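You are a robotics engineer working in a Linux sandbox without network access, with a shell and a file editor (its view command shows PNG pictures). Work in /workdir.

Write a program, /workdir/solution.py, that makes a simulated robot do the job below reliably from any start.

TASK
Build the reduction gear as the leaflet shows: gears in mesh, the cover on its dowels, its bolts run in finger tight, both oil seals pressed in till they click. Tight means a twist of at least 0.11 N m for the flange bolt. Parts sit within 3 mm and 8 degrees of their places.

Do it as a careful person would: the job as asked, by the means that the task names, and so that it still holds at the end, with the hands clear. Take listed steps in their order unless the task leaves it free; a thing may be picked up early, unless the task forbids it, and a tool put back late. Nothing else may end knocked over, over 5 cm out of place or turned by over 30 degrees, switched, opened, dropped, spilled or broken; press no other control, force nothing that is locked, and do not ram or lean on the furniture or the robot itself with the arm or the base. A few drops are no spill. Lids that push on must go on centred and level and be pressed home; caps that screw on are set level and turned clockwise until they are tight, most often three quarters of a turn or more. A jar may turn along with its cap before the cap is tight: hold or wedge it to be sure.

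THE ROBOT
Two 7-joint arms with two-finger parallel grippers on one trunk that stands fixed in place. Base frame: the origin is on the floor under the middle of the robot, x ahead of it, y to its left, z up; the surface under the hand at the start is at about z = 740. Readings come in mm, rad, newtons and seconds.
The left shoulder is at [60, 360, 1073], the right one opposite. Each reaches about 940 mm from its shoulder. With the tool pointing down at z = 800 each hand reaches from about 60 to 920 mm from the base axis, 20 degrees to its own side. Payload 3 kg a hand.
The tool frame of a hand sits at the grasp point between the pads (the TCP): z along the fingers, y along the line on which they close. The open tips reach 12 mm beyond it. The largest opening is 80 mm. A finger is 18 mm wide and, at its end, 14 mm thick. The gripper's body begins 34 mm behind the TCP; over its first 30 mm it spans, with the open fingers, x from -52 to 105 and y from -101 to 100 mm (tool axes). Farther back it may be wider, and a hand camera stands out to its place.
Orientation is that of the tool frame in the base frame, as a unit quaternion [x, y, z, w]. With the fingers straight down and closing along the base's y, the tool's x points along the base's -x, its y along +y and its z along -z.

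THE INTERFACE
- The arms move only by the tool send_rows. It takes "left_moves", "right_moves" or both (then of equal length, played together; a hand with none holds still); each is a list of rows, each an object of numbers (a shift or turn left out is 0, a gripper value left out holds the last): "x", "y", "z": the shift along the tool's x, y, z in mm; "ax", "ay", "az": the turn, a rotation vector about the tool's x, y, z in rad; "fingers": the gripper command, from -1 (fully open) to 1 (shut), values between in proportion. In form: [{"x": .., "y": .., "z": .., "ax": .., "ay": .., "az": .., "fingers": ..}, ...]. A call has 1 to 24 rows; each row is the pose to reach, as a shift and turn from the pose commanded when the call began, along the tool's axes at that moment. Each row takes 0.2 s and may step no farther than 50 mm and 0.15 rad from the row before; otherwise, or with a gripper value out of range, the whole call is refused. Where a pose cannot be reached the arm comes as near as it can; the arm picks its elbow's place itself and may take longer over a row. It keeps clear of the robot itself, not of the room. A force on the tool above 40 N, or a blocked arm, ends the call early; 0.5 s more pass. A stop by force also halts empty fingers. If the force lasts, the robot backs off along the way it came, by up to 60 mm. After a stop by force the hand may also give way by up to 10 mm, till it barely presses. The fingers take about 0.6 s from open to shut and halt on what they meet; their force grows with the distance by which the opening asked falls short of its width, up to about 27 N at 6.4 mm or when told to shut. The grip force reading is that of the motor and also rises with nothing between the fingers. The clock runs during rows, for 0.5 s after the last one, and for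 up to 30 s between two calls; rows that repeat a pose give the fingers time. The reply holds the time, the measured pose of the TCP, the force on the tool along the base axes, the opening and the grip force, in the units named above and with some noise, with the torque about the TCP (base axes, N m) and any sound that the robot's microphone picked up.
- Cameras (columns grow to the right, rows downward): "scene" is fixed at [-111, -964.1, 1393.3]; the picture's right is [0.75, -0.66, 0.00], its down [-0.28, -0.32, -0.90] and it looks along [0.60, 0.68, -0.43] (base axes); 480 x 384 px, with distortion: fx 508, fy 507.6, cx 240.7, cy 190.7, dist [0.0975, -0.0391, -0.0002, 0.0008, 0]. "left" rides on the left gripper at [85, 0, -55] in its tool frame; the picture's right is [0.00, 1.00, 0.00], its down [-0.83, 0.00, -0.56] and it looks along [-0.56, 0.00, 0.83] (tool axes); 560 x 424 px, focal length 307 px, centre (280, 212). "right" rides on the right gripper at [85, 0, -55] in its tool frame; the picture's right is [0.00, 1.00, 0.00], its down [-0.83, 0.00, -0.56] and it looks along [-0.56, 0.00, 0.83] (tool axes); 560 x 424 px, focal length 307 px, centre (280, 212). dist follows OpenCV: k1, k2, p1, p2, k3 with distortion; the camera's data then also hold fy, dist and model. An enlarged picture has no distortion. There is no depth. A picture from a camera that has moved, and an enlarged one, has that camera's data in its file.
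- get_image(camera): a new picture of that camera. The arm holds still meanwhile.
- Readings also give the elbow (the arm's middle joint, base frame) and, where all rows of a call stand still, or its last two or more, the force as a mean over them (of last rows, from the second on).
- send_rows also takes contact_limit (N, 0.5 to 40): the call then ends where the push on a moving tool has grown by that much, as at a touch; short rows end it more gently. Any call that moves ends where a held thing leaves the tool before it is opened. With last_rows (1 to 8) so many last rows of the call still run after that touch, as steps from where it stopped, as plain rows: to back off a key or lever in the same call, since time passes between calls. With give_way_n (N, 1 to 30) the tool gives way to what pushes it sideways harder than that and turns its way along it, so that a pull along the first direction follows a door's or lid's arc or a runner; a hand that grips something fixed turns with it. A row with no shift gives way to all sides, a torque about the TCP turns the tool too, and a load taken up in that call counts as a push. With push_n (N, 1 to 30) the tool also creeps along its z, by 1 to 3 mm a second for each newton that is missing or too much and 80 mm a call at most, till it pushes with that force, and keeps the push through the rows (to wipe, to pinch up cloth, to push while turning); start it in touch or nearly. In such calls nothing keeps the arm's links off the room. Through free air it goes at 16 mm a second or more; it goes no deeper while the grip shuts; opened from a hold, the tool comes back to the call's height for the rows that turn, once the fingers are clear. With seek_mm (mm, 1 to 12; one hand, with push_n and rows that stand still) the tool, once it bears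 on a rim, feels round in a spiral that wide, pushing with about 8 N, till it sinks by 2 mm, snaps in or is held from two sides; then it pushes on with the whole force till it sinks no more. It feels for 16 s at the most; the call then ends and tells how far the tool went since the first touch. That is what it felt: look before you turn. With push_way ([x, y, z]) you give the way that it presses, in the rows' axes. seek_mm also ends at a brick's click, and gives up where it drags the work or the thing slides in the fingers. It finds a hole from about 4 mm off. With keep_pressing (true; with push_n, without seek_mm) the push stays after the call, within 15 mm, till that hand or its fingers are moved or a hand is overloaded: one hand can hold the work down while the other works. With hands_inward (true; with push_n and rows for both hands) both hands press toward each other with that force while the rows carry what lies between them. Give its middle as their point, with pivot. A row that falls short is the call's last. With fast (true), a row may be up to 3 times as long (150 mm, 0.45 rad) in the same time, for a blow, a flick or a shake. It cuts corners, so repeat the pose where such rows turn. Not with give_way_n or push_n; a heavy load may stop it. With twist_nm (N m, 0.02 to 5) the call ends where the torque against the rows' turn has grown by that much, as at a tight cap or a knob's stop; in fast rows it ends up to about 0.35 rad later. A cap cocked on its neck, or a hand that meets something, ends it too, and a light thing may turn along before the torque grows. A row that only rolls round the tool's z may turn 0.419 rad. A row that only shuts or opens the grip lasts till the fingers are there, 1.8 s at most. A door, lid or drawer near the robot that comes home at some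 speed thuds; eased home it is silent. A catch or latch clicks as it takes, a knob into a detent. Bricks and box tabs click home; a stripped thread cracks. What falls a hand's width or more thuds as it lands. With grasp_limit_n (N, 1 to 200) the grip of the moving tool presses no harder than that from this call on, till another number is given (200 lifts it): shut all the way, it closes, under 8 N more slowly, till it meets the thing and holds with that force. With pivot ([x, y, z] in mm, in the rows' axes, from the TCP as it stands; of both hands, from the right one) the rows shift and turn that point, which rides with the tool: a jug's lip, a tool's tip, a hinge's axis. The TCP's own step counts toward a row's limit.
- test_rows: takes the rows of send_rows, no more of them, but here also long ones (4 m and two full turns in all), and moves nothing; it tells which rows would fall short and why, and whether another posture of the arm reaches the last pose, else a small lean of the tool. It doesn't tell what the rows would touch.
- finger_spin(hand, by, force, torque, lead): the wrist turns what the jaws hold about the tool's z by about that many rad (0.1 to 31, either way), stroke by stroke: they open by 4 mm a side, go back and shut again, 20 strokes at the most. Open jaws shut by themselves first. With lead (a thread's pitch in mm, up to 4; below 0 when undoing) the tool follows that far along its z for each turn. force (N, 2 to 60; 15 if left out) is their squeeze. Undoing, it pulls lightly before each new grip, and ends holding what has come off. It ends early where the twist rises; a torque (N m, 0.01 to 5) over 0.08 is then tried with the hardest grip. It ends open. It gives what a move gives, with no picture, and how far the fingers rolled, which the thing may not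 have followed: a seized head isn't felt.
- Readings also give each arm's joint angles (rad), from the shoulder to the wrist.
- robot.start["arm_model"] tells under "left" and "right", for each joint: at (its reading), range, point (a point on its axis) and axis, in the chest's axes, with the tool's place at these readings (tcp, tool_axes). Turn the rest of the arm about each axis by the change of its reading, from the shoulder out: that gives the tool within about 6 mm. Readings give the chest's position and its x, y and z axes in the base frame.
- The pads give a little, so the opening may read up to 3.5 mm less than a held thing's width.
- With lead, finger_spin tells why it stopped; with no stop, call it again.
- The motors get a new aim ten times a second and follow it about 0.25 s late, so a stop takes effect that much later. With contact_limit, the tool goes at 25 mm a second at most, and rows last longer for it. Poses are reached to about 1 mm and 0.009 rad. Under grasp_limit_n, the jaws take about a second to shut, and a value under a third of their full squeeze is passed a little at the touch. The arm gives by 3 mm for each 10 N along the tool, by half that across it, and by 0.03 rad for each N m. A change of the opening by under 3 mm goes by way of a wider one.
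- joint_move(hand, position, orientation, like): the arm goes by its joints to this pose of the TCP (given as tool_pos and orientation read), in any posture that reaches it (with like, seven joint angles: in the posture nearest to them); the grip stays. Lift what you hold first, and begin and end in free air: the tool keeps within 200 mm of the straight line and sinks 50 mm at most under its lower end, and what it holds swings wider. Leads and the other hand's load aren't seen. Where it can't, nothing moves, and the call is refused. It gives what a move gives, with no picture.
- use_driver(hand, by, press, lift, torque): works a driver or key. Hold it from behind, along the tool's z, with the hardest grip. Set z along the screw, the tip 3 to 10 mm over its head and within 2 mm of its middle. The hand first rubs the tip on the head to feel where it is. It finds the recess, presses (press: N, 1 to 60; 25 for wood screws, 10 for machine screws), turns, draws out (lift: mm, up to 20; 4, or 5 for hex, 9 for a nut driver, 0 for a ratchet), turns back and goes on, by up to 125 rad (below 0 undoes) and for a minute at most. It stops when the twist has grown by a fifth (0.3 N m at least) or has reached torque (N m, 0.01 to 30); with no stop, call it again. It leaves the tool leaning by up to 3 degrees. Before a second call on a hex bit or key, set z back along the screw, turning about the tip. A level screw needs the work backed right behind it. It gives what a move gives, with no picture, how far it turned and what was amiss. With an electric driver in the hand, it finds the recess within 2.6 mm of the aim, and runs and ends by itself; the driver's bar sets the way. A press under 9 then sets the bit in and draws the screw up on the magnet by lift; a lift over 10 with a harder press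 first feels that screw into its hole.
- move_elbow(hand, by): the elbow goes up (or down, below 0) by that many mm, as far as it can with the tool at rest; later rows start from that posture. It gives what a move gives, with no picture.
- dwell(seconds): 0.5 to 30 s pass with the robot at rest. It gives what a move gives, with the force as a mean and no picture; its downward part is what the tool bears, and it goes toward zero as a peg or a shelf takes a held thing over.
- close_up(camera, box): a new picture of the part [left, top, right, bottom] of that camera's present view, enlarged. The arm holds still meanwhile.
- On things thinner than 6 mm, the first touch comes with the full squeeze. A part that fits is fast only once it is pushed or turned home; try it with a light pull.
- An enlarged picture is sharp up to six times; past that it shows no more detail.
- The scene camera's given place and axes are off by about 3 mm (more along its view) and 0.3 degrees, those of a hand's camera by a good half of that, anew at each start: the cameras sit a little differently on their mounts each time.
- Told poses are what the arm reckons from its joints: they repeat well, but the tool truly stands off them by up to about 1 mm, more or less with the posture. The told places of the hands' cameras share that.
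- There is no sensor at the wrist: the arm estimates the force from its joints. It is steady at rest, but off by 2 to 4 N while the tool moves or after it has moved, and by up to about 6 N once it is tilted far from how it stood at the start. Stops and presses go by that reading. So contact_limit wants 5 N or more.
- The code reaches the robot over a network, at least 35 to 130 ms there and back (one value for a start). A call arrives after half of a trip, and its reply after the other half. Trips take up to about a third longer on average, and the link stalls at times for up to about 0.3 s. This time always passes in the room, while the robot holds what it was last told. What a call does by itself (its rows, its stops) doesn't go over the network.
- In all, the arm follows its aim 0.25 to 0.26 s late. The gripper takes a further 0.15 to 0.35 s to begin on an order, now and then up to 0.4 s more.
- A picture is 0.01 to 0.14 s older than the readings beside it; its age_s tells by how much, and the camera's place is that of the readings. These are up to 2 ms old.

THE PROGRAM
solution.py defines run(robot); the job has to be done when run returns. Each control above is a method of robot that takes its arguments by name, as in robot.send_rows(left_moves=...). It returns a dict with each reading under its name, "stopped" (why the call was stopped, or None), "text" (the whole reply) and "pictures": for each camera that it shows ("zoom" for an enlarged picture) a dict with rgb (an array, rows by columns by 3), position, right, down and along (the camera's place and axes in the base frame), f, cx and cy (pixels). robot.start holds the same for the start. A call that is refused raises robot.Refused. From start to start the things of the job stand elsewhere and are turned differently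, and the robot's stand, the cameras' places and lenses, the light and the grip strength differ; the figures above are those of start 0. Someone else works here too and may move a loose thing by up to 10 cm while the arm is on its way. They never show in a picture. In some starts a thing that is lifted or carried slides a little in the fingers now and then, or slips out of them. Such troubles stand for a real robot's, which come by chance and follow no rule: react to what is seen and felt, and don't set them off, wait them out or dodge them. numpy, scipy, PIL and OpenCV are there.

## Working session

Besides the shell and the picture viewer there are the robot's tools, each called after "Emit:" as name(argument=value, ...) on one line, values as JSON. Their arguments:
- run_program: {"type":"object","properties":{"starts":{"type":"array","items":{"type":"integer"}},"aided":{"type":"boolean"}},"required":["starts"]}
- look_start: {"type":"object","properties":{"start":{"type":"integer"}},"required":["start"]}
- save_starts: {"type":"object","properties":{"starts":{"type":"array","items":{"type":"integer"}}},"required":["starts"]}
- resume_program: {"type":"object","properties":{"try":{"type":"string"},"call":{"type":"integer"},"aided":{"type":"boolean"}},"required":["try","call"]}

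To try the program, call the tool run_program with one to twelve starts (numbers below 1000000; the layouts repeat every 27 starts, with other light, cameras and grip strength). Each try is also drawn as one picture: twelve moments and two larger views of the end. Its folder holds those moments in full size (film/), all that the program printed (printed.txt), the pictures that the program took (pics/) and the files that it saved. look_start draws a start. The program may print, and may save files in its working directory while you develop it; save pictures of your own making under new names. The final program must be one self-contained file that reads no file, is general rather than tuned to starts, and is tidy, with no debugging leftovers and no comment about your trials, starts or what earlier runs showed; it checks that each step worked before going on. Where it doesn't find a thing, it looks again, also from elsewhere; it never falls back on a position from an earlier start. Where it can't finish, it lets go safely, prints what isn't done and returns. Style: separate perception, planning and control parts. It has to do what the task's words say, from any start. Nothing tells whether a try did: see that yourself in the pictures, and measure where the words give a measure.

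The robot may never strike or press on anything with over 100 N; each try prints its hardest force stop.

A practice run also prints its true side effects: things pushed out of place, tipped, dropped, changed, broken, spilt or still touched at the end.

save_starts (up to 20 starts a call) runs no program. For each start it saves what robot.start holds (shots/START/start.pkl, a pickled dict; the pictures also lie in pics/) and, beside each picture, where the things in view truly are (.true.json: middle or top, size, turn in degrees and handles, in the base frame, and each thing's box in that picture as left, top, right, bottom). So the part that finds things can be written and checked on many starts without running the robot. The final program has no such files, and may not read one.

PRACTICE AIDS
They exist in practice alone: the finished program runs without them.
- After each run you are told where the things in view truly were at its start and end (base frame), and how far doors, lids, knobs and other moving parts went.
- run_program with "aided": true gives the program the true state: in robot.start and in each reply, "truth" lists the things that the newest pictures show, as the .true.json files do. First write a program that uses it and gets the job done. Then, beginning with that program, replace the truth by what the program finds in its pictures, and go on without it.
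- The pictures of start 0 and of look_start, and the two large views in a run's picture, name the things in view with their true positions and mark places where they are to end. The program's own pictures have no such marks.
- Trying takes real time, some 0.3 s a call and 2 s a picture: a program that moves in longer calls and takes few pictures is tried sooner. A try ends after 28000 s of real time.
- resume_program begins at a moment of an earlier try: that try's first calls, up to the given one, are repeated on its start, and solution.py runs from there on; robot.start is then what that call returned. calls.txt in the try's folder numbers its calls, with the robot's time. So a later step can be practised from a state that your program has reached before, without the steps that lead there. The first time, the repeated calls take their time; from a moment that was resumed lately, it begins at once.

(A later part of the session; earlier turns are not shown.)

```bash
cd /workdir && ls && wc -l src/*.py && cat src/h_job.py
```

```text
dev
pics
runs
shots
solution.py
src
src_027
src_028
start0
   121 src/a_head.py
   237 src/b_shapes.py
    76 src/c_parts.py
   324 src/d_vision.py
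   246 src/e_survey.py
   495 src/f_plan.py
   142 src/g_control.py
   519 src/h_job.py
  2160 total


# ======================================================================================
# The job
# ======================================================================================

HOVER = 25.0
SOFT_GRIP_N, BOLT_GRIP_N, PRESS_N = 8.0, 25.0, 10.0
BOLT_GAP = 19.0
SEATED_WITHIN = 2.8


class Bench:
    """The two hands, and what they know of the things on the table."""

    def __init__(self, robot):
        self.sounds = []
        self.hands = {sign: Hand(robot, sign, self.sounds) for sign in (LEFT, RIGHT)}
        self.things, self.fitted, self.base = [], {}, None

    def loose(self, *shapes):
        return [thing for thing in self.things if thing.kind in shapes and thing not in self.fitted.values()]

    def lacks(self, shape):
        return sum(thing.kind is shape for thing in self.things) < NEEDED[shape]

    def knows(self, part):
        return any(thing.kind is part.kind and apart(thing.middle, part.middle) < 0.8 * part.kind.radius
                   for thing in self.things)

    # ---- getting about

    def travel(self, hand, goal, gap=None):
        """Goes over everything to the goal, or to where the hand is just clear above it."""
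        if hand.winding > 1:
            self.straighten(hand)
        stopped = self.follow_route(hand, goal, gap)
        if stopped == OUT_OF_REACH:
            self.straighten(hand)
            stopped = self.follow_route(hand, goal, gap)
        if stopped:
            raise Trouble(f"the {hand.side} hand was stopped on its way")

    def follow_route(self, hand, goal, gap):
        """The loose cover is tall and may have been moved, so near it the hand comes down by feel."""
        scene, points = Scene(self.things), hand_points(round(max(hand.gap, gap or 0)))
        if hand.load is not None:
            points = np.vstack([points, hand.load.points])
        goal = scene.raised(goal, points if gap is None else hand_points(round(gap)), 8)
        goal = within_reach(goal, hand.sign, FULL_REACH)
        wary = any(apart(cover.foot, end) < 290 for cover in self.loose(COVER) for end in (hand.place, goal[:3, 3])
                   if end[2] < TABLE + 95)
        far = hand.load is None and apart(hand.place, goal[:3, 3]) > 90
        way = scene.route(hand.tool, goal, points, hand.sign, TABLE + (105 if far else 85 if wary else 25))
        step = 45 if hand.load is None else 30
        if wary and goal[2, 3] < TABLE + 95:
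            return hand.move(*way[:-1], gap=gap, step=step) or hand.move(goal, contact_limit=10)
        return hand.move(*way, gap=gap, step=step)

    def straighten(self, hand):
        """Unwinds the arm, whose joints creep against each other as it goes to and fro."""
        hang = 0 if hand.load is None else hand.load.shape.height
        hand.nudge(max(TABLE + 190 + hang - hand.place[2], 0) * UP)
        hand.swing_to(shifted(resting_pose(hand.sign), hang * UP))

    def park(self, hand):
        if apart(hand.place, resting_pose(hand.sign)[:3, 3]) > 20 or hand.place[2] < TABLE + 150:
            self.travel(hand, resting_pose(hand.sign))

    def call_on(self, sign):
        """The hand of that side, in a plain posture and with the other one out of its way."""
        self.park(self.hands[-sign])
        if self.hands[sign].winding > 0.65:
            self.straighten(self.hands[sign])
        return self.hands[sign]

    def face(self, hand, point, distance, swivel):
        """Brings the camera to that distance from the point, with a lean that suits the arm."""
        azimuth = bearing_from_shoulder(point, hand.sign) + swivel * hand.sign
        lean = np.clip((apart(point, SHOULDER * (1, hand.sign, 1)) - 520) / 8, 8, 36) * np.cos(np.radians(swivel))
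        self.travel(hand, within_reach(aimed_at(point, distance, azimuth, lean), hand.sign), OPEN)

    # ---- looking round

    def sweep(self, hand, aside=0):
        views = []
        for x, y, lean in ((630, 370, 27), (850, 370, 42), (850, 110, 42), (630, 110, 27)):
            point = np.array([x - 0.4 * aside, (y + aside) * hand.sign, TABLE])
            self.travel(hand, aimed_at(point, 305, 0, lean), OPEN)
            views.append(hand.look())
        return views

    def calibrate(self, hand, aside):
        """Sweeps the hand's side of the table and finds the base. Returns the views, or None."""
        views, close = self.sweep(hand, aside), []
        base = find_base(views)
        if base is None:
            return None
        for azimuth, lean, distance, y in ((-40, 34, 190, 0), (0, 30, 240, -85), (0, 15, 240, 85), (45, 15, 195, 0), (110, 5, 200, 25)):
            middle = base[:3, 3] + (0, (y + 0.3 * aside) * hand.sign, 0)
            self.travel(hand, within_reach(aimed_at(middle, distance, azimuth * hand.sign, lean), hand.sign))
            close.append(hand.look(box_points(BASE, base, 8)))
        found = calibrate(close, base)
        if found is None:
            return None
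        hand.correction, hand.base = found
        for view in views:
            view.camera = view.told @ hand.correction
        return views

    def survey(self):
        """Finds the base, the leaflet and all the parts."""
        views = []
        for hand in self.hands.values():
            hand.move(pose((540, 330 * hand.sign, TABLE + 270), attitude(90 * hand.sign, 10)))
        for sign in self.hands:
            hand = self.call_on(sign)
            own = self.calibrate(hand, 0) or self.calibrate(hand, -50)
            if own is None:
                raise Trouble(f"the {hand.side} camera does not make out the base")
            views += own
        self.base = upright(np.mean([hand.base[:3, 3] for hand in self.hands.values()], axis=0), yaw_of(hand.base))
        self.things = [Thing(MOUNT, self.base), Thing(FIXTURE, self.base @ pose((0, -5, -BASE_HEIGHT)))]
        leaflet = find_leaflet(views, self.base)
        if leaflet is None:
            leaflet = find_leaflet(self.sweep(self.call_on(LEFT), -50), self.base)
        if leaflet is not None:
            self.things.append(Thing(LEAFLET, leaflet))
        self.take_stock(views, stray=False)
        for shape in NEEDED:
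            while self.lacks(shape):
                self.search(shape, RIGHT)

    def take_stock(self, views, stray=True):
        """Brings the places of the racks, and of the parts that stand on the table, up to date."""
        for rack, frame in find_racks(views).items():
            known = next((thing for thing in self.things if thing.kind is rack), None)
            if known is None:
                parts = [Thing(shape, frame @ pose((0, y, RACK_FLOOR)), rack) for shape, y in rack.slots]
                self.things += [Thing(rack, frame)] + [part for part in parts if self.lacks(part.kind) and not self.knows(part)]
            elif apart(known.foot, frame[:3, 3]) > 8 and any(view.covers(frame[:3, 3], rack.blocks[0].half[1]) for view in views):
                change = frame @ inverse(known.frame)
                for thing in self.things:
                    if rack in (thing.kind, thing.rack):
                        thing.frame = change @ thing.frame
        found = [Thing(shape, fit.frame, stray=stray) for shape in (BEARING, GEAR, SEAL, SLEEVE) for fit in spot(views, shape)]
        cover = None if "cover" in self.fitted else find_cover(views)
        if cover is not None:
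            found.append(Thing(COVER, cover, stray=stray))
        for part in self.loose(BEARING, GEAR, SEAL, SLEEVE, COVER):
            still_there = any(other.kind is part.kind and apart(other.foot, part.foot) < 5 for other in found)
            in_plain_sight = part.foot[2] < TABLE + 3 and any(view.covers(part.foot, part.kind.radius + 8) for view in views)
            if not still_there and (in_plain_sight or (part.kind is COVER and cover is not None)):
                self.things.remove(part)
        self.things += [part for part in found if not self.knows(part)]

    def examine(self, hand, part):
        """Looks at a stray part from two sides and corrects its pose; returns whether it is there."""
        shape, views = part.kind, []
        for swivel in (0, 75):
            self.face(hand, part.middle, 140 + max(shape.height / 2, shape.radius), swivel)
            views.append(hand.look(part.middle + corners_of(-np.ones(3), np.ones(3)) * (max(shape.height / 2, shape.radius) + 12)))
        fit = fit_stray(views, shape, part.frame)
        part.frame = fit.frame
        if not lies(fit.frame):
            part.frame = match_flats(views[0], shape, levelled(fit.frame) if tilt_of(fit.frame) < 2.5 else fit.frame)
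        return fit.score > 0.45

    def search(self, shape, first):
        """Looks over the table anew, from ever other places till no part of that shape is lacking."""
        for aside, sign in product((0, -60, 60), (first, -first)):
            hand = self.call_on(sign)
            views = self.sweep(hand, aside)
            self.take_stock(views)
            for part in self.loose(shape):
                if part.stray and sign * part.foot[1] > -100 and not self.examine(hand, part):
                    self.things.remove(part)
            if not self.lacks(shape):
                return
            self.face(hand, self.base[:3, 3], 210, abs(aside) + aside / 3)
            views.append(hand.look())
            guesses = [Thing(shape, fit.frame, stray=True) for fit in find_strays(views, shape, Scene(self.things).onto_tops)]
            for part in [guess for guess in guesses if not self.knows(guess)][:3]:
                if self.examine(hand, part) and not self.knows(part):
                    self.things.append(part)
                    return
        raise Trouble(f"a {shape.name} is nowhere to be seen")

    # ---- taking and leaving

    def inspect(self, hand, move):
        """Has a close look at the part, and corrects its pose."""
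        part, rotation = move.part, move.pick[:3, :3]
        if part.stray:
            if not self.examine(hand, part):
                self.things.remove(part)
                raise Trouble(f"the {part.kind.name} is gone")
            return
        eye = part.foot + (part.kind.height + 120 + 2 * max(part.kind.radius - 30, 0)) * UP
        self.travel(hand, pose(eye - rotation @ CAMERA_MOUNT[:3, 3], rotation), OPEN)
        view = hand.look(box_points(part.kind, part.frame, 9))
        fit = fit_standing(view, part.kind, part.frame)
        if fit.score < 0.45:
            part.stray = True
            raise Trouble(f"the {part.kind.name} is not where it was")
        part.frame = match_flats(view, part.kind, levelled(fit.frame))

    def pick(self, hand, move):
        part, grip, tool = move.part, move.grip, move.pick
        way_out = UP * (part.kind.radius + 8) if lies(part.frame) else part.frame[:3, 2] * (part.kind.height - grip.height + 3)
        self.travel(hand, shifted(tool, way_out), grip.opening)
        if hand.lower(shifted(tool, 4 * unit(way_out)), limit=8) > 1.5 or hand.lower(tool, limit=8) > 1.8:
            raise Trouble(f"the fingers met something beside the {part.kind.name}")
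        held = inverse(hand.tool) @ part.frame
        hand.set_gap(0, SOFT_GRIP_N if part.kind is SEAL else FULL_GRIP_N)
        if not -4.5 < hand.gap - grip.width < 2:
            part.stray = True
            raise Trouble(f"the fingers did not close on the {part.kind.name}")
        self.things.remove(part)
        hand.load = Load(part.kind, shifted(held, (0, -apply(held, UP * grip.along)[1], 0)), grip, hand.gap)
        hand.nudge((32 if part.rack else 12) * UP, step=12)

    def let_go(self, hand, least_rise=0.0):
        shape, grip = hand.load.shape, hand.load.grip
        rise = shape.radius + 12 if lies(hand.tool @ hand.load.held) else shape.height - grip.height + 12
        hand.set_gap(grip.loose)
        hand.nudge(max(rise, least_rise) * UP, step=15)

    def set_down(self, hand, tool):
        """Leaves the held part on the table, with the tool at that pose."""
        shape = hand.load.shape
        self.travel(hand, shifted(tool, HOVER * UP))
        hand.lower(tool, (4, -0.5))
        frame = hand.tool @ hand.load.held
        place = np.array([*apply(frame, shape.middle)[:2], TABLE])
        self.things.append(Thing(shape, shape.resting(place, frame), stray=shape in SIDE_GRIPS))
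        self.let_go(hand)

    def free_hand(self, hand):
        """Gets the hand empty and clear of things; a part that it holds goes onto the table."""
        if hand.load is None:
            hand.set_gap(min(max(hand.gap, 12) + 8, OPEN))
            hand.nudge(40 * UP, step=15)
            return
        load, scene = hand.load, Scene(self.things)
        stops = free_stops(self.things, Thing(load.shape, hand.tool @ load.held), (0,))
        tools = (scene.raised(stop @ inverse(load.held), hand_points(round(load.grip.loose)), 2) for stop in stops)
        tool = next((tool for tool in tools if scene.strain(tool, load.grip.loose, hand.sign) < 60), None)
        if tool is None:
            raise Trouble(f"there is no room to put the {load.shape.name} down")
        self.set_down(hand, tool)


class Job(Bench):
    """Fits the parts, one seat after the other."""

    def __init__(self, robot):
        super().__init__(robot)
        self.done = []

    def fitted_for(self, hand):
        """The fitted parts by name, each with its pose as that hand would see it."""
        return {name: (part.kind, hand.base @ inverse(self.base) @ part.frame) for name, part in self.fitted.items()}

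    def plan(self, seat, parts, signs=(LEFT, RIGHT)):
        in_the_open = [thing for thing in self.loose(*NEEDED) if thing.rack is None]
        return plan_step(self.things, in_the_open, parts, apply(self.base, (*seat.at, seat.release)),
                         seat_yaws(seat, self.base, self.fitted), signs)

    # ---- putting a part in

    def find_entry(self, hand, seat):
        """Looks at the seat; returns where the part's foot is to enter it."""
        fitted, nominal = self.fitted_for(hand), apply(hand.base, (*seat.at, seat.entry))
        shape, frame = fitted.pop(seat.guide, (BASE, hand.base))
        mouth = apply(inverse(frame), nominal)
        if shape in (BASE, COVER):
            pivot = np.array([*mouth[:2], min(mouth[2], shape.height)])
            view = hand.look(apply(frame, pivot + ring_edge((0, 0), 48, 0)[::20, :3]))
            belief = Belief(frame, (1, 1, 0.6), (0.05, 0.05, 0.1), pivot)
        else:
            view = hand.look(box_points(shape, frame, 4))
            belief = Belief(frame, (0.7, 0.7, 0.6), (0.5, 0.5, 5 if shape.period else 0.01))
        fit = refine([view], shape, frame, belief, [(hand.load.shape, hand.tool @ hand.load.held), *fitted.values()])
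        return apply(fit.frame, mouth) if fit.score > 0.3 else nominal

    def yaw_near(self, seat, yaw):
        choices = seat_yaws(seat, self.base, self.fitted)
        if choices is None:
            return yaw
        yaws, costs = choices
        return yaws[np.argmin(costs + (wrap(yaws - yaw) / 2) ** 2)]

    def lower_in(self, hand, seat, entry):
        """Lowers the part from the pose entry to where it is let go. Where it sticks at the entry
        it is tried a little aside, and where teeth or flats stick, a little turned."""
        depth = seat.entry - seat.release - hand.load.grip.early
        goal = shifted(entry, -depth * UP) @ inverse(hand.load.held)
        high = hand.lower(goal, (depth + 12, depth + 6, depth + 1.5, 0))
        if high > 1.2:
            high = hand.lower(goal)
        trials = [shifted(goal, 1.3 * level(angle)) for angle in (0, 180, 60, 240, 120, 300)] if high > depth - 3 else []
        if seat.shape is GEAR or seat.mate:
            twists = [turned(goal, about_z(side * twist), entry[:3, 3]) for twist in (2.5, 5, 8, 12) for side in (1, -1)]
            trials = twists + trials if depth < 15 else trials + twists
        for trial in trials:
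            if high < 1.2:
                break
            hand.nudge(2.5 * UP)
            hand.move(shifted(trial, (high + 2.5) * UP))
            high = hand.lower(trial)
        return high < 1.2

    def insert(self, hand, seat, move):
        """Brings the held part into its seat and lets go; returns the pose that it should have there."""
        load = hand.load
        hover = upright(apply(hand.base, (*seat.at, seat.entry + HOVER)), yaw_of(move.target))
        self.travel(hand, hover @ inverse(load.held))
        spin = load.shape.period / 2 if lies(move.part.frame) else 6
        for _ in range(3):
            view = hand.look(box_points(load.shape, hand.tool @ load.held, 5))
            load.held = fit_held(view, load.shape, load.held, load.grip.height + 5, spin).frame
            entry = upright(self.find_entry(hand, seat), self.yaw_near(seat, yaw_of(hand.tool @ load.held)))
            if self.lower_in(hand, seat, entry):
                home = upright(entry[:3, 3] + (seat.home - seat.entry) * UP, yaw_of(hand.tool @ load.held))
                self.let_go(hand, seat.entry - seat.release - load.grip.early)
                return home
            hand.move(shifted(entry, HOVER * UP) @ inverse(load.held), step=10)
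        raise Trouble(f"the {load.shape.name} does not go in")

    # ---- making sure that it is home

    def look_at_seat(self, hand, seat, home):
        """The pose of the part in its seat, or None if it shows there from no side."""
        others = [(SLAB, hand.base), *self.fitted_for(hand).values()]
        heights = np.arange(-3, min(seat.entry - seat.home, 20) + 3, 1.0)
        swivels = [None] * (lean_of(hand.tool) > 0 and apart(hand.place, home[:3, 3]) < 30) + [10, 70]
        for swivel in swivels:
            if swivel is not None:
                self.face(hand, apply(home, UP * seat.shape.height), 130 + seat.shape.radius, swivel)
            fit = fit_seated(hand.look(box_points(seat.shape, home, 4)), seat.shape, home, heights, others)
            if fit.score > 0.42:
                return fit.frame
        return None

    def press(self, seat, swivel=0):
        """Presses the part down with the fingertips, astride a shaft that comes through it."""
        shape = seat.shape
        gap = {SEAL: 16, BEARING: 16, GEAR: 24, SLEEVE: 14}.get(shape, 4)
        top = 12 if shape is GEAR else shape.height
        tips = [Grip(lean, top, 12 * np.sin(np.radians(lean)) - 9 * np.cos(np.radians(lean)), gap) for lean in (8, 16, 24, 32)]
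        foot = apply(self.base, (*seat.at, seat.home))
        others = [thing for thing in self.things if thing.kind in (MOUNT, COVER) or apart(thing.foot, foot) > 2]
        stance = plan_stance(others, [foot], tips, gap, (0, swivel))
        if stance is not None:
            sign, grip, azimuth = stance
            hand = self.call_on(sign)
            tool = grip.tool(pose(apply(hand.base, (*seat.at, seat.home))), azimuth + swivel)
            self.travel(hand, shifted(tool, 30 * UP), gap)
            hand.lower(tool, (seat.entry - seat.home - top + 3, 3) if shape is SEAL else (3,))
            hand.push_down(PRESS_N)
            hand.move(shifted(tool, 30 * UP), step=10)

    def note_fitted(self, seat, yaw):
        self.fitted[seat.name] = Thing(seat.shape, upright(apply(self.base, (*seat.at, seat.home)), yaw))
        self.things.append(self.fitted[seat.name])

    def confirm(self, hand, seat, home):
        """Sees that the part sits in its seat, and presses it down if it stayed high."""
        frame = self.look_at_seat(hand, seat, home)
        if frame is not None and frame[2, 3] > home[2, 3] + SEATED_WITHIN:
            self.press(seat)
            frame = self.look_at_seat(self.call_on(hand.sign), seat, home)
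        if frame is None:
            raise Trouble(f"the {seat.shape.name} is not in its seat")
        if frame[2, 3] > home[2, 3] + SEATED_WITHIN:
            self.things.append(Thing(seat.shape, frame, stray=True))
            raise Trouble(f"the {seat.shape.name} stays too high")
        self.note_fitted(seat, yaw_of(frame))

    def seals_home(self):
        """A seal snaps as it goes home, and pops if it comes out again."""
        return self.sounds.count("snap") - self.sounds.count("pop")

    def click_in(self, seat):
        seals = [other for other in SEATS[:SEATS.index(seat) + 1] if other.shape is SEAL]
        for swivel in (0, 60, -60, 90):
            for seal in seals[::-1] if swivel else [seat]:
                self.press(seal, swivel)
                if self.seals_home() >= len(seals):
                    return self.note_fitted(seat, 0)
        raise Trouble("the seal does not click")

    # ---- running a bolt in

    def find_head(self, hand, seat):
        """The pose of the bolt in its hole."""
        frame = hand.base @ pose((*seat.at, 0))
        view = hand.look(apply(frame, corners_of((-13, -13, 54), (13, 13, 74))))
        fit = fit_bolt(view, frame, [self.fitted_for(hand)["cover"]])
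        return fit.frame if fit.score > 0.3 else None

    def run_in(self, seat):
        """Turns the bolt about its own axis, a sixth of a turn to a grip. It is tight when its head
        is down and a turn that starts square on its flats forces the fingers apart."""
        bolt = self.fitted[seat.name]
        feet = [apply(self.base, (*seat.at, height)) for height in (seat.home, BOLT_TIGHT)]
        stance = plan_stance([thing for thing in self.things if thing is not bolt], feet, GRIPS[BOLT], BOLT_GAP, span(35, 5))
        if stance is None:
            raise Trouble("no arm has room to turn the bolt")
        sign, grip, middle = stance
        hand, resisted = self.call_on(sign), False
        down = hand.base[2, 3] + BOLT_TIGHT

        def resists(foot, start, end):
            foot[2] = max(foot[2] - (start - end) / 360 * BOLT_PITCH, down)
            return bool(hand.move(grip.tool(pose(foot), end), rest=0)) or hand.gap > grip.width - 0.25

        for attempt in range(7):
            self.travel(hand, grip.tool(hand.base @ pose((*seat.at, 22)), middle + 10 * (attempt % 2)), BOLT_GAP)
            frame = self.find_head(hand, seat)
            if frame is None:
                continue
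            foot, last = frame[:3, 3].copy(), resisted and frame[2, 3] < down + 2
            start = middle + min(10 + wrap(yaw_of(frame) + grip.phase - middle - 10, 60), 35)
            hand.lower(grip.tool(pose(foot), start), (12, 4, 0))
            for _ in range(1 if last else 36):
                hand.set_gap(0, BOLT_GRIP_N)
                half = max(start - 24, middle - 35) if last else max(start - 30, middle - 30)
                resisted = resists(foot, start, half) or (not last and resists(foot, half, middle - 30))
                if resisted or last:
                    break
                start = middle + 30
                hand.move(hand.aim, grip.tool(pose(foot), start), gap=BOLT_GAP)
            hand.move(hand.aim, shifted(hand.aim, 22 * UP), gap=BOLT_GAP, step=10)
            if last and resisted:
                bolt.frame = pose(feet[1])
                return
        raise Trouble("the bolt does not get tight")

    # ---- the steps

    def advance(self, hand, seat, move):
        """Carries out the move, as planned anew once the part has been looked at."""
        part = move.part
        self.inspect(hand, move)
        move = self.plan(seat, [part] if part.kind is seat.shape else self.loose(seat.shape), [hand.sign])
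        if move is None or move.part is not part:
            return
        self.pick(hand, move)
        if move.detour:
            self.set_down(hand, move.target @ inverse(hand.load.held))
        else:
            self.secure(hand, seat, self.insert(hand, seat, move))

    def secure(self, hand, seat, home):
        if seat.shape is SEAL:
            self.click_in(seat)
        else:
            self.confirm(hand, seat, home)

    def recover(self, hand, seat, shape):
        """After a trouble with a part of that shape: it may have fallen into its seat, or anywhere."""
        home = hand.base @ pose((*seat.at, seat.home))
        over_seat = apart(hand.place, home[:3, 3]) < 40
        self.free_hand(hand)
        if over_seat and self.lacks(seat.shape) and self.look_at_seat(hand, seat, home) is not None:
            with suppress(Trouble):
                return self.secure(hand, seat, home)
        self.search(shape, hand.sign)

    def fit(self, seat):
        """Gets a part into the seat. One that strayed is used first, as it may be in the way."""
        for _ in range(10):
            if self.lacks(seat.shape):
                self.search(seat.shape, LEFT)
            parts = self.loose(seat.shape)
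            strays = [part for part in parts if part.stray]
            move = (strays and self.plan(seat, strays[:1])) or self.plan(seat, [part for part in parts if not part.stray] or parts[-1:])
            if move is None:
                raise Trouble(f"no arm can bring the {seat.shape.name} to its place")
            hand = self.call_on(move.sign)
            try:
                self.advance(hand, seat, move)
            except Trouble as trouble:
                print(f"{seat.name}: {trouble}")
                self.recover(hand, seat, move.part.kind)
            if seat.name in self.fitted:
                return
        raise Trouble(f"the {seat.shape.name} could not be fitted")

    def mount(self, seat):
        self.fit(seat)
        if seat.shape is BOLT:
            self.run_in(seat)
        self.done.append(seat.name)

    def withdraw(self):
        """Leaves both hands empty and clear of the work."""
        for hand in sorted(self.hands.values(), key=lambda hand: hand.place[2]):
            try:
                if hand.load is not None or hand.place[2] < TABLE + 110:
                    self.free_hand(hand)
                self.park(hand)
            except Trouble as trouble:
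                print(f"while withdrawing: {trouble}")


def run(robot):
    job = Job(robot)
    try:
        job.survey()
        for seat in SEATS:
            job.mount(seat)
    except Trouble as trouble:
        print(f"Stopped: {trouble}.")
    job.withdraw()
    undone = [seat.name for seat in SEATS if seat.name not in job.done]
    print(f"Not done: {', '.join(undone)}." if undone else "The gear is built.")
```

```bash
cd /workdir && cat src/a_*.py src/b_*.py src/c_*.py
```

```text
"""Builds the two-stage reduction gear of the leaflet with two arms.

The file has five parts: geometry, the shapes of the parts, perception, planning, control,
and the job that uses them. Lengths are in mm, angles in degrees unless a name says rad.
A pose is a 4x4 matrix; a part's own frame sits in the middle of its foot, with z up its axis.
"""
import re
from collections import Counter
from contextlib import suppress
from dataclasses import dataclass, field, replace
from functools import cached_property, lru_cache
from itertools import islice, product

import cv2
import numpy as np
from scipy.optimize import least_squares
from scipy.spatial.transform import Rotation

# ======================================================================================
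# Geometry
# ======================================================================================

UP = np.array([0.0, 0.0, 1.0])


def pose(position=(0, 0, 0), rotation=None):
    result = np.eye(4)
    result[:3, 3] = position
    if rotation is not None:
        result[:3, :3] = rotation
    return result


def turn(vector_rad):
    return Rotation.from_rotvec(vector_rad).as_matrix()


def turn_of(rotation):
    return Rotation.from_matrix(rotation).as_rotvec()


def about_z(angle):
    return turn(UP * np.radians(angle))


def upright(position, yaw=0.0):
    return pose(position, about_z(yaw))


def inverse(frame):
    return pose(-frame[:3, :3].T @ frame[:3, 3], frame[:3, :3].T)


def apply(frame, points):
    return np.asarray(points, float) @ frame[:3, :3].T + frame[:3, 3]


def shifted(frame, by):
    return pose(frame[:3, 3] + by, frame[:3, :3])


def turned(frame, rotation, pivot):
    """The frame after a rotation, given in the outer axes, about the point pivot."""
    return pose(pivot + rotation @ (frame[:3, 3] - pivot), rotation @ frame[:3, :3])


def unit(vectors):
    vectors = np.asarray(vectors, float)
    return vectors / np.maximum(np.linalg.norm(vectors, axis=-1, keepdims=True), 1e-12)


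def wrap(angle, period=360.0):
    return (angle + period / 2) % period - period / 2


def heading(vector):
    return float(np.degrees(np.arctan2(vector[1], vector[0])))


def yaw_of(frame):
    return heading(frame[:3, 0])


def tilt_of(frame):
    return float(np.degrees(np.arccos(np.clip(frame[2, 2], -1, 1))))


def lies(frame):
    return tilt_of(frame) > 45


def level(angle):
    return np.array([np.cos(np.radians(angle)), np.sin(np.radians(angle)), 0.0])


def swing(start, end):
    """The shortest rotation that takes the direction start to the direction end."""
    axis = np.cross(unit(start), unit(end))
    return turn(unit(axis) * np.arctan2(np.linalg.norm(axis), unit(start) @ unit(end)))


def levelled(frame):
    """The frame, turned about its origin till its axis is plumb or, if it lies, level."""
    axis = level(heading(frame[:3, 2])) if lies(frame) else UP
    return turned(frame, swing(frame[:3, 2], axis), frame[:3, 3])


def apart(a, b):
    """The level distance of two points."""
    return float(np.hypot(a[0] - b[0], a[1] - b[1]))


def corners_of(low, high):
    return np.array([(x, y, z) for x in (low[0], high[0]) for y in (low[1], high[1]) for z in (low[2], high[2])])


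def span(reach, step):
    count = int(round(reach / step))
    return np.arange(-count, count + 1) * step


# ======================================================================================
# Shapes
# ======================================================================================

EDGE_STEP = 1.0
SKIN = 0.2


@dataclass
class Block:
    """An upright box with rounded corners and no bottom: the room that a thing takes up."""
    half: tuple
    radius: float
    top: float
    at: tuple = (0.0, 0.0)

    @property
    def bounds(self):
        return (*np.subtract(self.at, self.half), 0), (*np.add(self.at, self.half), self.top)

    def outside(self, xy):
        """The level distance from its outline, below 0 within it."""
        excess = np.abs(xy - self.at) - self.half + self.radius
        return np.linalg.norm(np.maximum(excess, 0), axis=-1) + np.minimum(excess.max(axis=-1), 0) - self.radius

    def distance(self, points):
        side, above = self.outside(points[..., :2]), points[..., 2] - self.top
        return np.hypot(np.maximum(side, 0), np.maximum(above, 0)) + np.minimum(np.maximum(side, above), 0)


class ConvexBlock(Block):
    """A block whose outline is a convex polygon, with its corners listed counterclockwise."""

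    def __init__(self, corners, top):
        corners = np.array(corners, float)
        half = np.ptp(corners, axis=0) / 2
        super().__init__(half, 0.0, top, corners.min(axis=0) + half)
        self.normals = unit(np.roll(corners, -1, axis=0) - corners)[:, ::-1] * (1, -1)
        self.offsets = np.sum(self.normals * corners, axis=1)

    def outside(self, xy):
        return (xy @ self.normals.T - self.offsets).max(axis=-1)


def disc(radius, top, at=(0.0, 0.0)):
    return Block((radius, radius), radius, top, tuple(at))


class Region:
    """A flat region with holes that answers which points lie well inside it."""

    CELL = 0.1

    def __init__(self, outline, holes=()):
        self.low = np.min(outline, axis=0) - 1.0
        size = np.ceil((np.max(outline, axis=0) + 1.0 - self.low) / self.CELL).astype(int)
        mask = np.zeros(size[::-1], np.uint8)
        for polygon, value in [(outline, 1)] + [(hole, 0) for hole in holes]:
            cv2.fillPoly(mask, [np.round((polygon - self.low) / self.CELL).astype(np.int32)], value)
        self.mask = cv2.distanceTransform(mask, cv2.DIST_L2, 3) * self.CELL > SKIN + self.CELL

    def holds(self, u, v):
        column = np.clip((u - self.low[0]) / self.CELL + 0.5, 0, self.mask.shape[1] - 1)
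        row = np.clip((v - self.low[1]) / self.CELL + 0.5, 0, self.mask.shape[0] - 1)
        return self.mask[row.astype(int), column.astype(int)]


def line_edge(start, end, step=EDGE_STEP):
    start, end = np.asarray(start, float), np.asarray(end, float)
    count = max(1, int(round(np.linalg.norm(end - start) / step)))
    shares = (np.arange(count)[:, None] + 0.5) / count
    return np.hstack([start + shares * (end - start), np.tile(unit(end - start), (count, 1))])


def ring_edge(at, radius, height):
    count = max(24, int(2 * np.pi * radius / EDGE_STEP))
    angle = (np.arange(count) + 0.5) * 2 * np.pi / count
    cos, sin = np.cos(angle), np.sin(angle)
    return np.stack([at[0] + radius * cos, at[1] + radius * sin, np.full(count, height),
                     -sin, cos, np.zeros(count)], axis=1)


class Lathe:
    """A turned solid. Its profile lists (radius, height) up the outside and down the bore;
    a corner with a third entry of 0 shows no edge."""

    def __init__(self, profile, at=(0.0, 0.0)):
        self.at = np.array(at, float)
        self.profile = np.array([corner[:2] for corner in profile], float)
        self.marked = [len(corner) == 2 and corner[0] > 0 for corner in profile]
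        section = self.profile.copy()
        section[section[:, 0] == 0, 0] = -1.0
        self.region = Region(section)
        radius, heights = self.profile[:, 0].max(), self.profile[:, 1]
        self.bounds = np.array([[*(self.at - radius), heights.min()],
                                [*(self.at + radius), heights.max()]])
        steps = {z for r, z in self.profile if r > self.profile[heights > z, 0].max(initial=-1) + 1.6}
        self.blocks = [disc(self.profile[heights >= z - 2, 0].max(), z, at) for z in sorted(steps)]

    def rounded(self):
        return self

    def holds(self, points):
        radius = np.hypot(points[..., 0] - self.at[0], points[..., 1] - self.at[1])
        return self.region.holds(radius, points[..., 2])

    def edges(self, eye):
        found = [ring_edge(self.at, *corner)
                 for corner, marked in zip(self.profile, self.marked) if marked]
        toward = eye[:2] - self.at
        for (r0, z0), (r1, z1) in zip(self.profile[:-1], self.profile[1:]):
            if r0 == r1 and z1 - z0 > 2 and 0 < r0 < 0.8 * np.linalg.norm(toward):
                spread = np.degrees(np.arccos(r0 / np.linalg.norm(toward)))
                for side in (-spread, spread):
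                    x, y = self.at + r0 * level(heading(toward) + side)[:2]
                    found.append(line_edge((x, y, z0), (x, y, z1)))
        return found


class Prism:
    """An upright solid with a polygon for its outline, and perhaps one for a bore."""

    def __init__(self, outline, low, high, bore=None, rims=None, posts=True):
        polygons = [outline] + ([] if bore is None else [bore])
        self.region = Region(outline, polygons[1:])
        self.bounds = np.array([[*outline.min(axis=0), low], [*outline.max(axis=0), high]])
        half = np.ptp(outline, axis=0) / 2
        round_one = disc(np.linalg.norm(outline, axis=1).max(), high)
        self.blocks = [round_one if half[1] < 1.3 * half[0] else Block(half, half[0], high, self.bounds[0, :2] + half)]
        self.lines = []
        for polygon in polygons:
            for a, b in zip(polygon, np.roll(polygon, -1, axis=0)):
                self.lines += [line_edge((*a, z), (*b, z))
                               for z in ((low, high) if rims is None else rims)]
                if posts:
                    self.lines.append(line_edge((*a, low), (*a, high), EDGE_STEP / 2))

    def rounded(self):
        radius, (low, high) = 0.97 * self.blocks[0].radius, self.bounds[:, 2]
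        return Lathe([(0, low), (radius, low), (radius, high), (0, high)])

    def holds(self, points):
        low, high = self.bounds[:, 2]
        return ((points[..., 2] > low + SKIN) & (points[..., 2] < high - SKIN)
                & self.region.holds(points[..., 0], points[..., 1]))

    def edges(self, eye):
        return self.lines


class Shape:
    """A part made of solids. period is the turn about its axis after which it looks the same
    (0 for a round part). A slim one is apt to lie on its side after a fall."""

    def __init__(self, name, solids, period=0.0):
        self.name, self.solids, self.period = name, solids, period
        bounds = np.array([solid.bounds for solid in solids])
        self.low, self.high = bounds[:, 0].min(axis=0), bounds[:, 1].max(axis=0)
        self.height = self.high[2]
        self.radius = np.abs(bounds[:, :, :2]).max()
        self.middle, self.size = UP * self.height / 2, max(self.height / 2, self.radius)
        self.slim = self.height > 1.5 * self.radius
        self.blocks = [block for solid in solids for block in solid.blocks]

    @cached_property
    def rough(self):
        """The shape to look for after a fall: a slim one without teeth and flats, as it may have rolled."""
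        return Shape(self.name, [solid.rounded() for solid in self.solids]) if self.slim else self

    @cached_property
    def sections(self):
        """A slim shape as a row of cylinders, each with its radius and the heights of its ends."""
        return [(max(r0, r1), z0, z1) for solid in self.rough.solids
                for (r0, z0), (r1, z1) in zip(solid.profile[:-1], solid.profile[1:]) if z1 > z0 + 1]

    @cached_property
    def body(self):
        """Some points spread through its material."""
        points = np.random.default_rng(0).uniform(self.low, self.high, (400, 3))
        return points[np.any([solid.holds(points) for solid in self.solids], axis=0)][:20]

    def resting(self, place, frame):
        """The pose with the frame's attitude in which it rests on a level top, its middle over place."""
        rotation = levelled(frame)[:3, :3]
        middle = place + (self.radius * UP if lies(frame) else self.middle)
        return pose(middle - rotation @ self.middle, rotation)

    def hides(self, points, eye):
        """Which of the points it hides from the eye; all is in its own frame."""
        rays = unit(eye - points)
        safe = np.where(np.abs(rays) < 1e-9, 1e-9, rays)
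        hidden = np.zeros(len(points), bool)
        for solid in self.solids:
            walls = (solid.bounds[:, None, :] - points) / safe
            enter = np.maximum(walls.min(axis=0).max(axis=1), 0.0)
            leave = walls.max(axis=0).min(axis=1)
            crossing = np.flatnonzero((leave > enter) & ~hidden)
            if len(crossing):
                length = (leave - enter)[crossing, None]
                shares = np.linspace(0, 1, int(np.clip(length.max() / 0.3, 8, 80))) ** 1.5
                along = enter[crossing, None] + length * shares
                samples = points[crossing, None] + along[..., None] * rays[crossing, None]
                hidden[crossing] = solid.holds(samples).any(axis=1)
        return hidden

    def edges(self, eye):
        """Points and directions of the edges that show from the eye."""
        edges = np.vstack([edge for solid in self.solids for edge in solid.edges(eye)])
        edges = edges[~self.hides(edges[:, :3], eye)]
        return edges[:, :3], edges[:, 3:]


@dataclass(eq=False)
class Furniture:
    """Something that only stands about; a rack has slots, each with the shape that it holds."""
    name: str
    blocks: list
    slots: tuple = ()


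def hexagon(across_flats, first_corner=30.0):
    radius = across_flats / np.sqrt(3)
    return np.array([radius * level(first_corner + 60 * k)[:2] for k in range(6)])


def cogs(count, flank):
    """The outline of a gear with a tooth on the x axis; flank lists (radius, half thickness)."""
    tooth = [(r, -w) for r, w in flank] + [(r, w) for r, w in flank[::-1]]
    return np.array([r * level(360 * k / count + np.degrees(w / r))[:2]
                     for k in range(count) for r, w in tooth])


def hull_of_discs(discs):
    points = np.vstack([ring_edge(at, radius, 0)[::3, :2] for at, radius in discs])
    return cv2.convexHull(points.astype(np.float32))[:, 0].astype(float)


TABLE = 740.0
BASE_HEIGHT = 24.0
POCKET_DEPTH = 5.0

# Places on the housing's base, seen from its middle pocket, with z = 0 on its face.
AXES = {"input": (0.0, 38.3), "middle": (0.0, 0.0), "output": (0.0, -38.3)}
DOWEL_HOLES = {"left": (0.0, 71.5), "near": (-44.0, -20.0)}
BOLT_HOLES = {"right": (0.0, -82.3), "near": (-37.5, 30.0), "far": (37.5, 30.0)}
GEAR_TEETH, PINION_TEETH = 26, 12

GEAR_OUTLINE = cogs(GEAR_TEETH, [(23.5, 1.75), (26.0, 1.3), (27.8, 0.5)])
PINION_OUTLINE = cogs(PINION_TEETH, [(9.5, 1.3), (12.0, 1.3), (13.8, 0.45)])

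BASE = Shape("base", [Lathe([(r + 0.5, -3, 0), (r + 1.5, -1, 0), (r + 0.5, 0, 0), (r, 0), (r, -3, 0)], at)
                      for places, r in ((AXES, 16.1), (DOWEL_HOLES, 4.05), (BOLT_HOLES, 4.05))
                      for at in places.values()], 360)
SLAB = Shape("face of the base", [Prism(hull_of_discs([((0, -20), 65), ((0, 20), 65)]), -BASE_HEIGHT, 0)])
BEARING = Shape("bearing", [Lathe([
    (15.3, 0, 0), (16, 0.8), (16, 9.25), (15.3, 10), (13.15, 9.25), (8.85, 9.25), (6.85, 10),
    (6.15, 9.25), (6.15, 0.8), (6.85, 0, 0)])])
GEAR = Shape("gear", [
    Prism(GEAR_OUTLINE, 0, 12, rims=[12], posts=False),
    Prism(hull_of_discs([((0, 0), 10.7)]), 12, 15, hexagon(14.4, 0), rims=[15], posts=False)], 180)
SLEEVE = Shape("sleeve", [Lathe([
    (8.9, 0.5), (8.9, 14.5), (8.5, 15), (6.65, 15), (6.25, 14.5), (6.25, 0.5)])])
SEAL = Shape("seal", [Lathe([
    (12.2, 0, 0), (13, 0.8), (13, 9.2), (12.2, 10), (7.45, 10), (6.6, 9.2), (6.6, 0.8)])])
DOWEL = Shape("dowel", [Lathe([(0, 0), (3, 0, 0), (4, 1.5), (4, 26.5), (3, 28), (0, 28)])])
BOLT = Shape("bolt", [
    Lathe([(0, 0), (3, 0, 0), (3.7, 1), (3.7, 58, 0), (8.6, 58, 0), (8.6, 59.2), (8.55, 60.2), (0, 60.2)]),
    Prism(hexagon(13), 60.2, 70, rims=[70])], 60)
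JOURNAL = [(0, 0), (4.5, 0, 0), (6, 2), (6, 10, 0)]
OUTPUT_SHAFT = Shape("output shaft", [
    Lathe(JOURNAL + [(10, 10), (10, 12.5), (6, 12.5, 0), (6, 25.5), (6, 85.8), (4.45, 87.8), (0, 87.8)]),
    Prism(hexagon(14, 0), 12.5, 22.5, rims=[12.5])], 60)
SHORT_PINION = Shape("short pinion shaft", [
    Lathe(JOURNAL + [(8, 10, 0), (8, 24.5, 0), (9.4, 24.5, 0), (9.4, 27.5), (6, 27.5, 0), (6, 41.2),
                     (6, 50.8), (4.45, 52.8), (0, 52.8)]),
    Prism(PINION_OUTLINE, 12.5, 24.5, posts=False),
    Prism(hexagon(14, 15), 27.5, 38)], 60)
LONG_PINION = Shape("long pinion shaft", [
    Lathe(JOURNAL + [(8.1, 10), (8.1, 42.5), (6, 42.5), (6, 85.8), (4.45, 87.8), (0, 87.8)]),
    Prism(PINION_OUTLINE, 27.5, 39.5, posts=False)], 30)
COVER = Shape("cover", [
    Prism(hull_of_discs([(AXES["input"], 24.5), (AXES["middle"], 35), (AXES["output"], 35)]),
          0, 52, rims=[52], posts=False),
    Lathe([(0, 52), (14, 52, 0), (14, 70.9), (13, 71.9, 0), (0, 71.9)]),
    *[Lathe([(17.4, 52, 0), (17.4, 60.45), (13.28, 60.45), (13.28, 56.5, 0), (7.2, 56.5), (7.2, 52, 0)], AXES[axis])
      for axis in ("input", "output")],
    *[Lathe([(9.35, 0, 0), (9.35, 52), (4.55, 52), (4.55, 0, 0)], at) for at in BOLT_HOLES.values()],
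    *[Lathe([(9.4, 0, 0), (9.4, 13.4), (4.35, 13.4), (4.35, 0, 0)], at) for at in DOWEL_HOLES.values()]], 360)
TEETH = {GEAR: GEAR_TEETH, SHORT_PINION: PINION_TEETH, LONG_PINION: PINION_TEETH}
HEX_CORNER = {OUTPUT_SHAFT: 0.0, SHORT_PINION: 15.0}
FLATS = {GEAR: Shape("bore of the gear", [Prism(hexagon(14.4, 0), 12, 15, rims=[15], posts=False)], 60),
         SHORT_PINION: Shape("flats of the pinion", [SHORT_PINION.solids[2], Lathe([(0, 38), (6, 38, 0), (6, 51.8, 0), (0, 51.8)])], 60)}

BASE_FLANK = [(9, -90), (35, -61), (54, -25), (55.5, -19), (49, 31), (46, 38), (9, 79)]
FIXTURE = Furniture("fixture", [Block((84.5, 117.5), 5, 10.5), *[disc(5, 16, at) for at in product((-72, 72), (-105, 105))]])
MOUNT = Furniture("base and its clamps", [
    ConvexBlock([(0, -94), *BASE_FLANK, (0, 84), *[(-x, y) for x, y in BASE_FLANK[::-1]]], 0),
    Block((13, 9), 3, 9, (-62, 5)), Block((13, 9), 3, 9, (62, -20.5))])
SHAFT_RACK = Furniture("shaft rack", [Block((25.5, 95.5), 4, 14)],
                       ((LONG_PINION, 62), (OUTPUT_SHAFT, 0), (SHORT_PINION, -62)))
BOLT_RACK = Furniture("bolt rack", [Block((22, 70), 4, 34)], ((BOLT, 48), (BOLT, 0), (BOLT, -48)))
DOWEL_RACK = Furniture("dowel rack", [Block((20, 40), 4, 12.5)], ((DOWEL, 22), (DOWEL, -22)))
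RACKS = (BOLT_RACK, DOWEL_RACK, SHAFT_RACK)
RACK_FLOOR = 4.0
LEAFLET = Furniture("leaflet", [Block((100, 215), 0, top, (100 + 0.55 * (top - 20), 0)) for top in range(20, 290, 20)])


def finger_boxes(gap, margin=0.0):
    """The two fingers as boxes (low corner, high corner) in the tool's frame."""
    boxes = [np.sort([(-half_x, side * (gap / 2 + inner), back), (half_x, side * (gap / 2 + outer), front)], axis=0)
             for half_x, inner, outer, back, front in ((9, 0, 14.5, -6, 12), (10.5, 6, 20.5, -16, -6), (11.5, 7, 26.5, -34, -16))
             for side in (-1, 1)]
    return [box + np.array([[-margin], [margin]]) for box in boxes]
```

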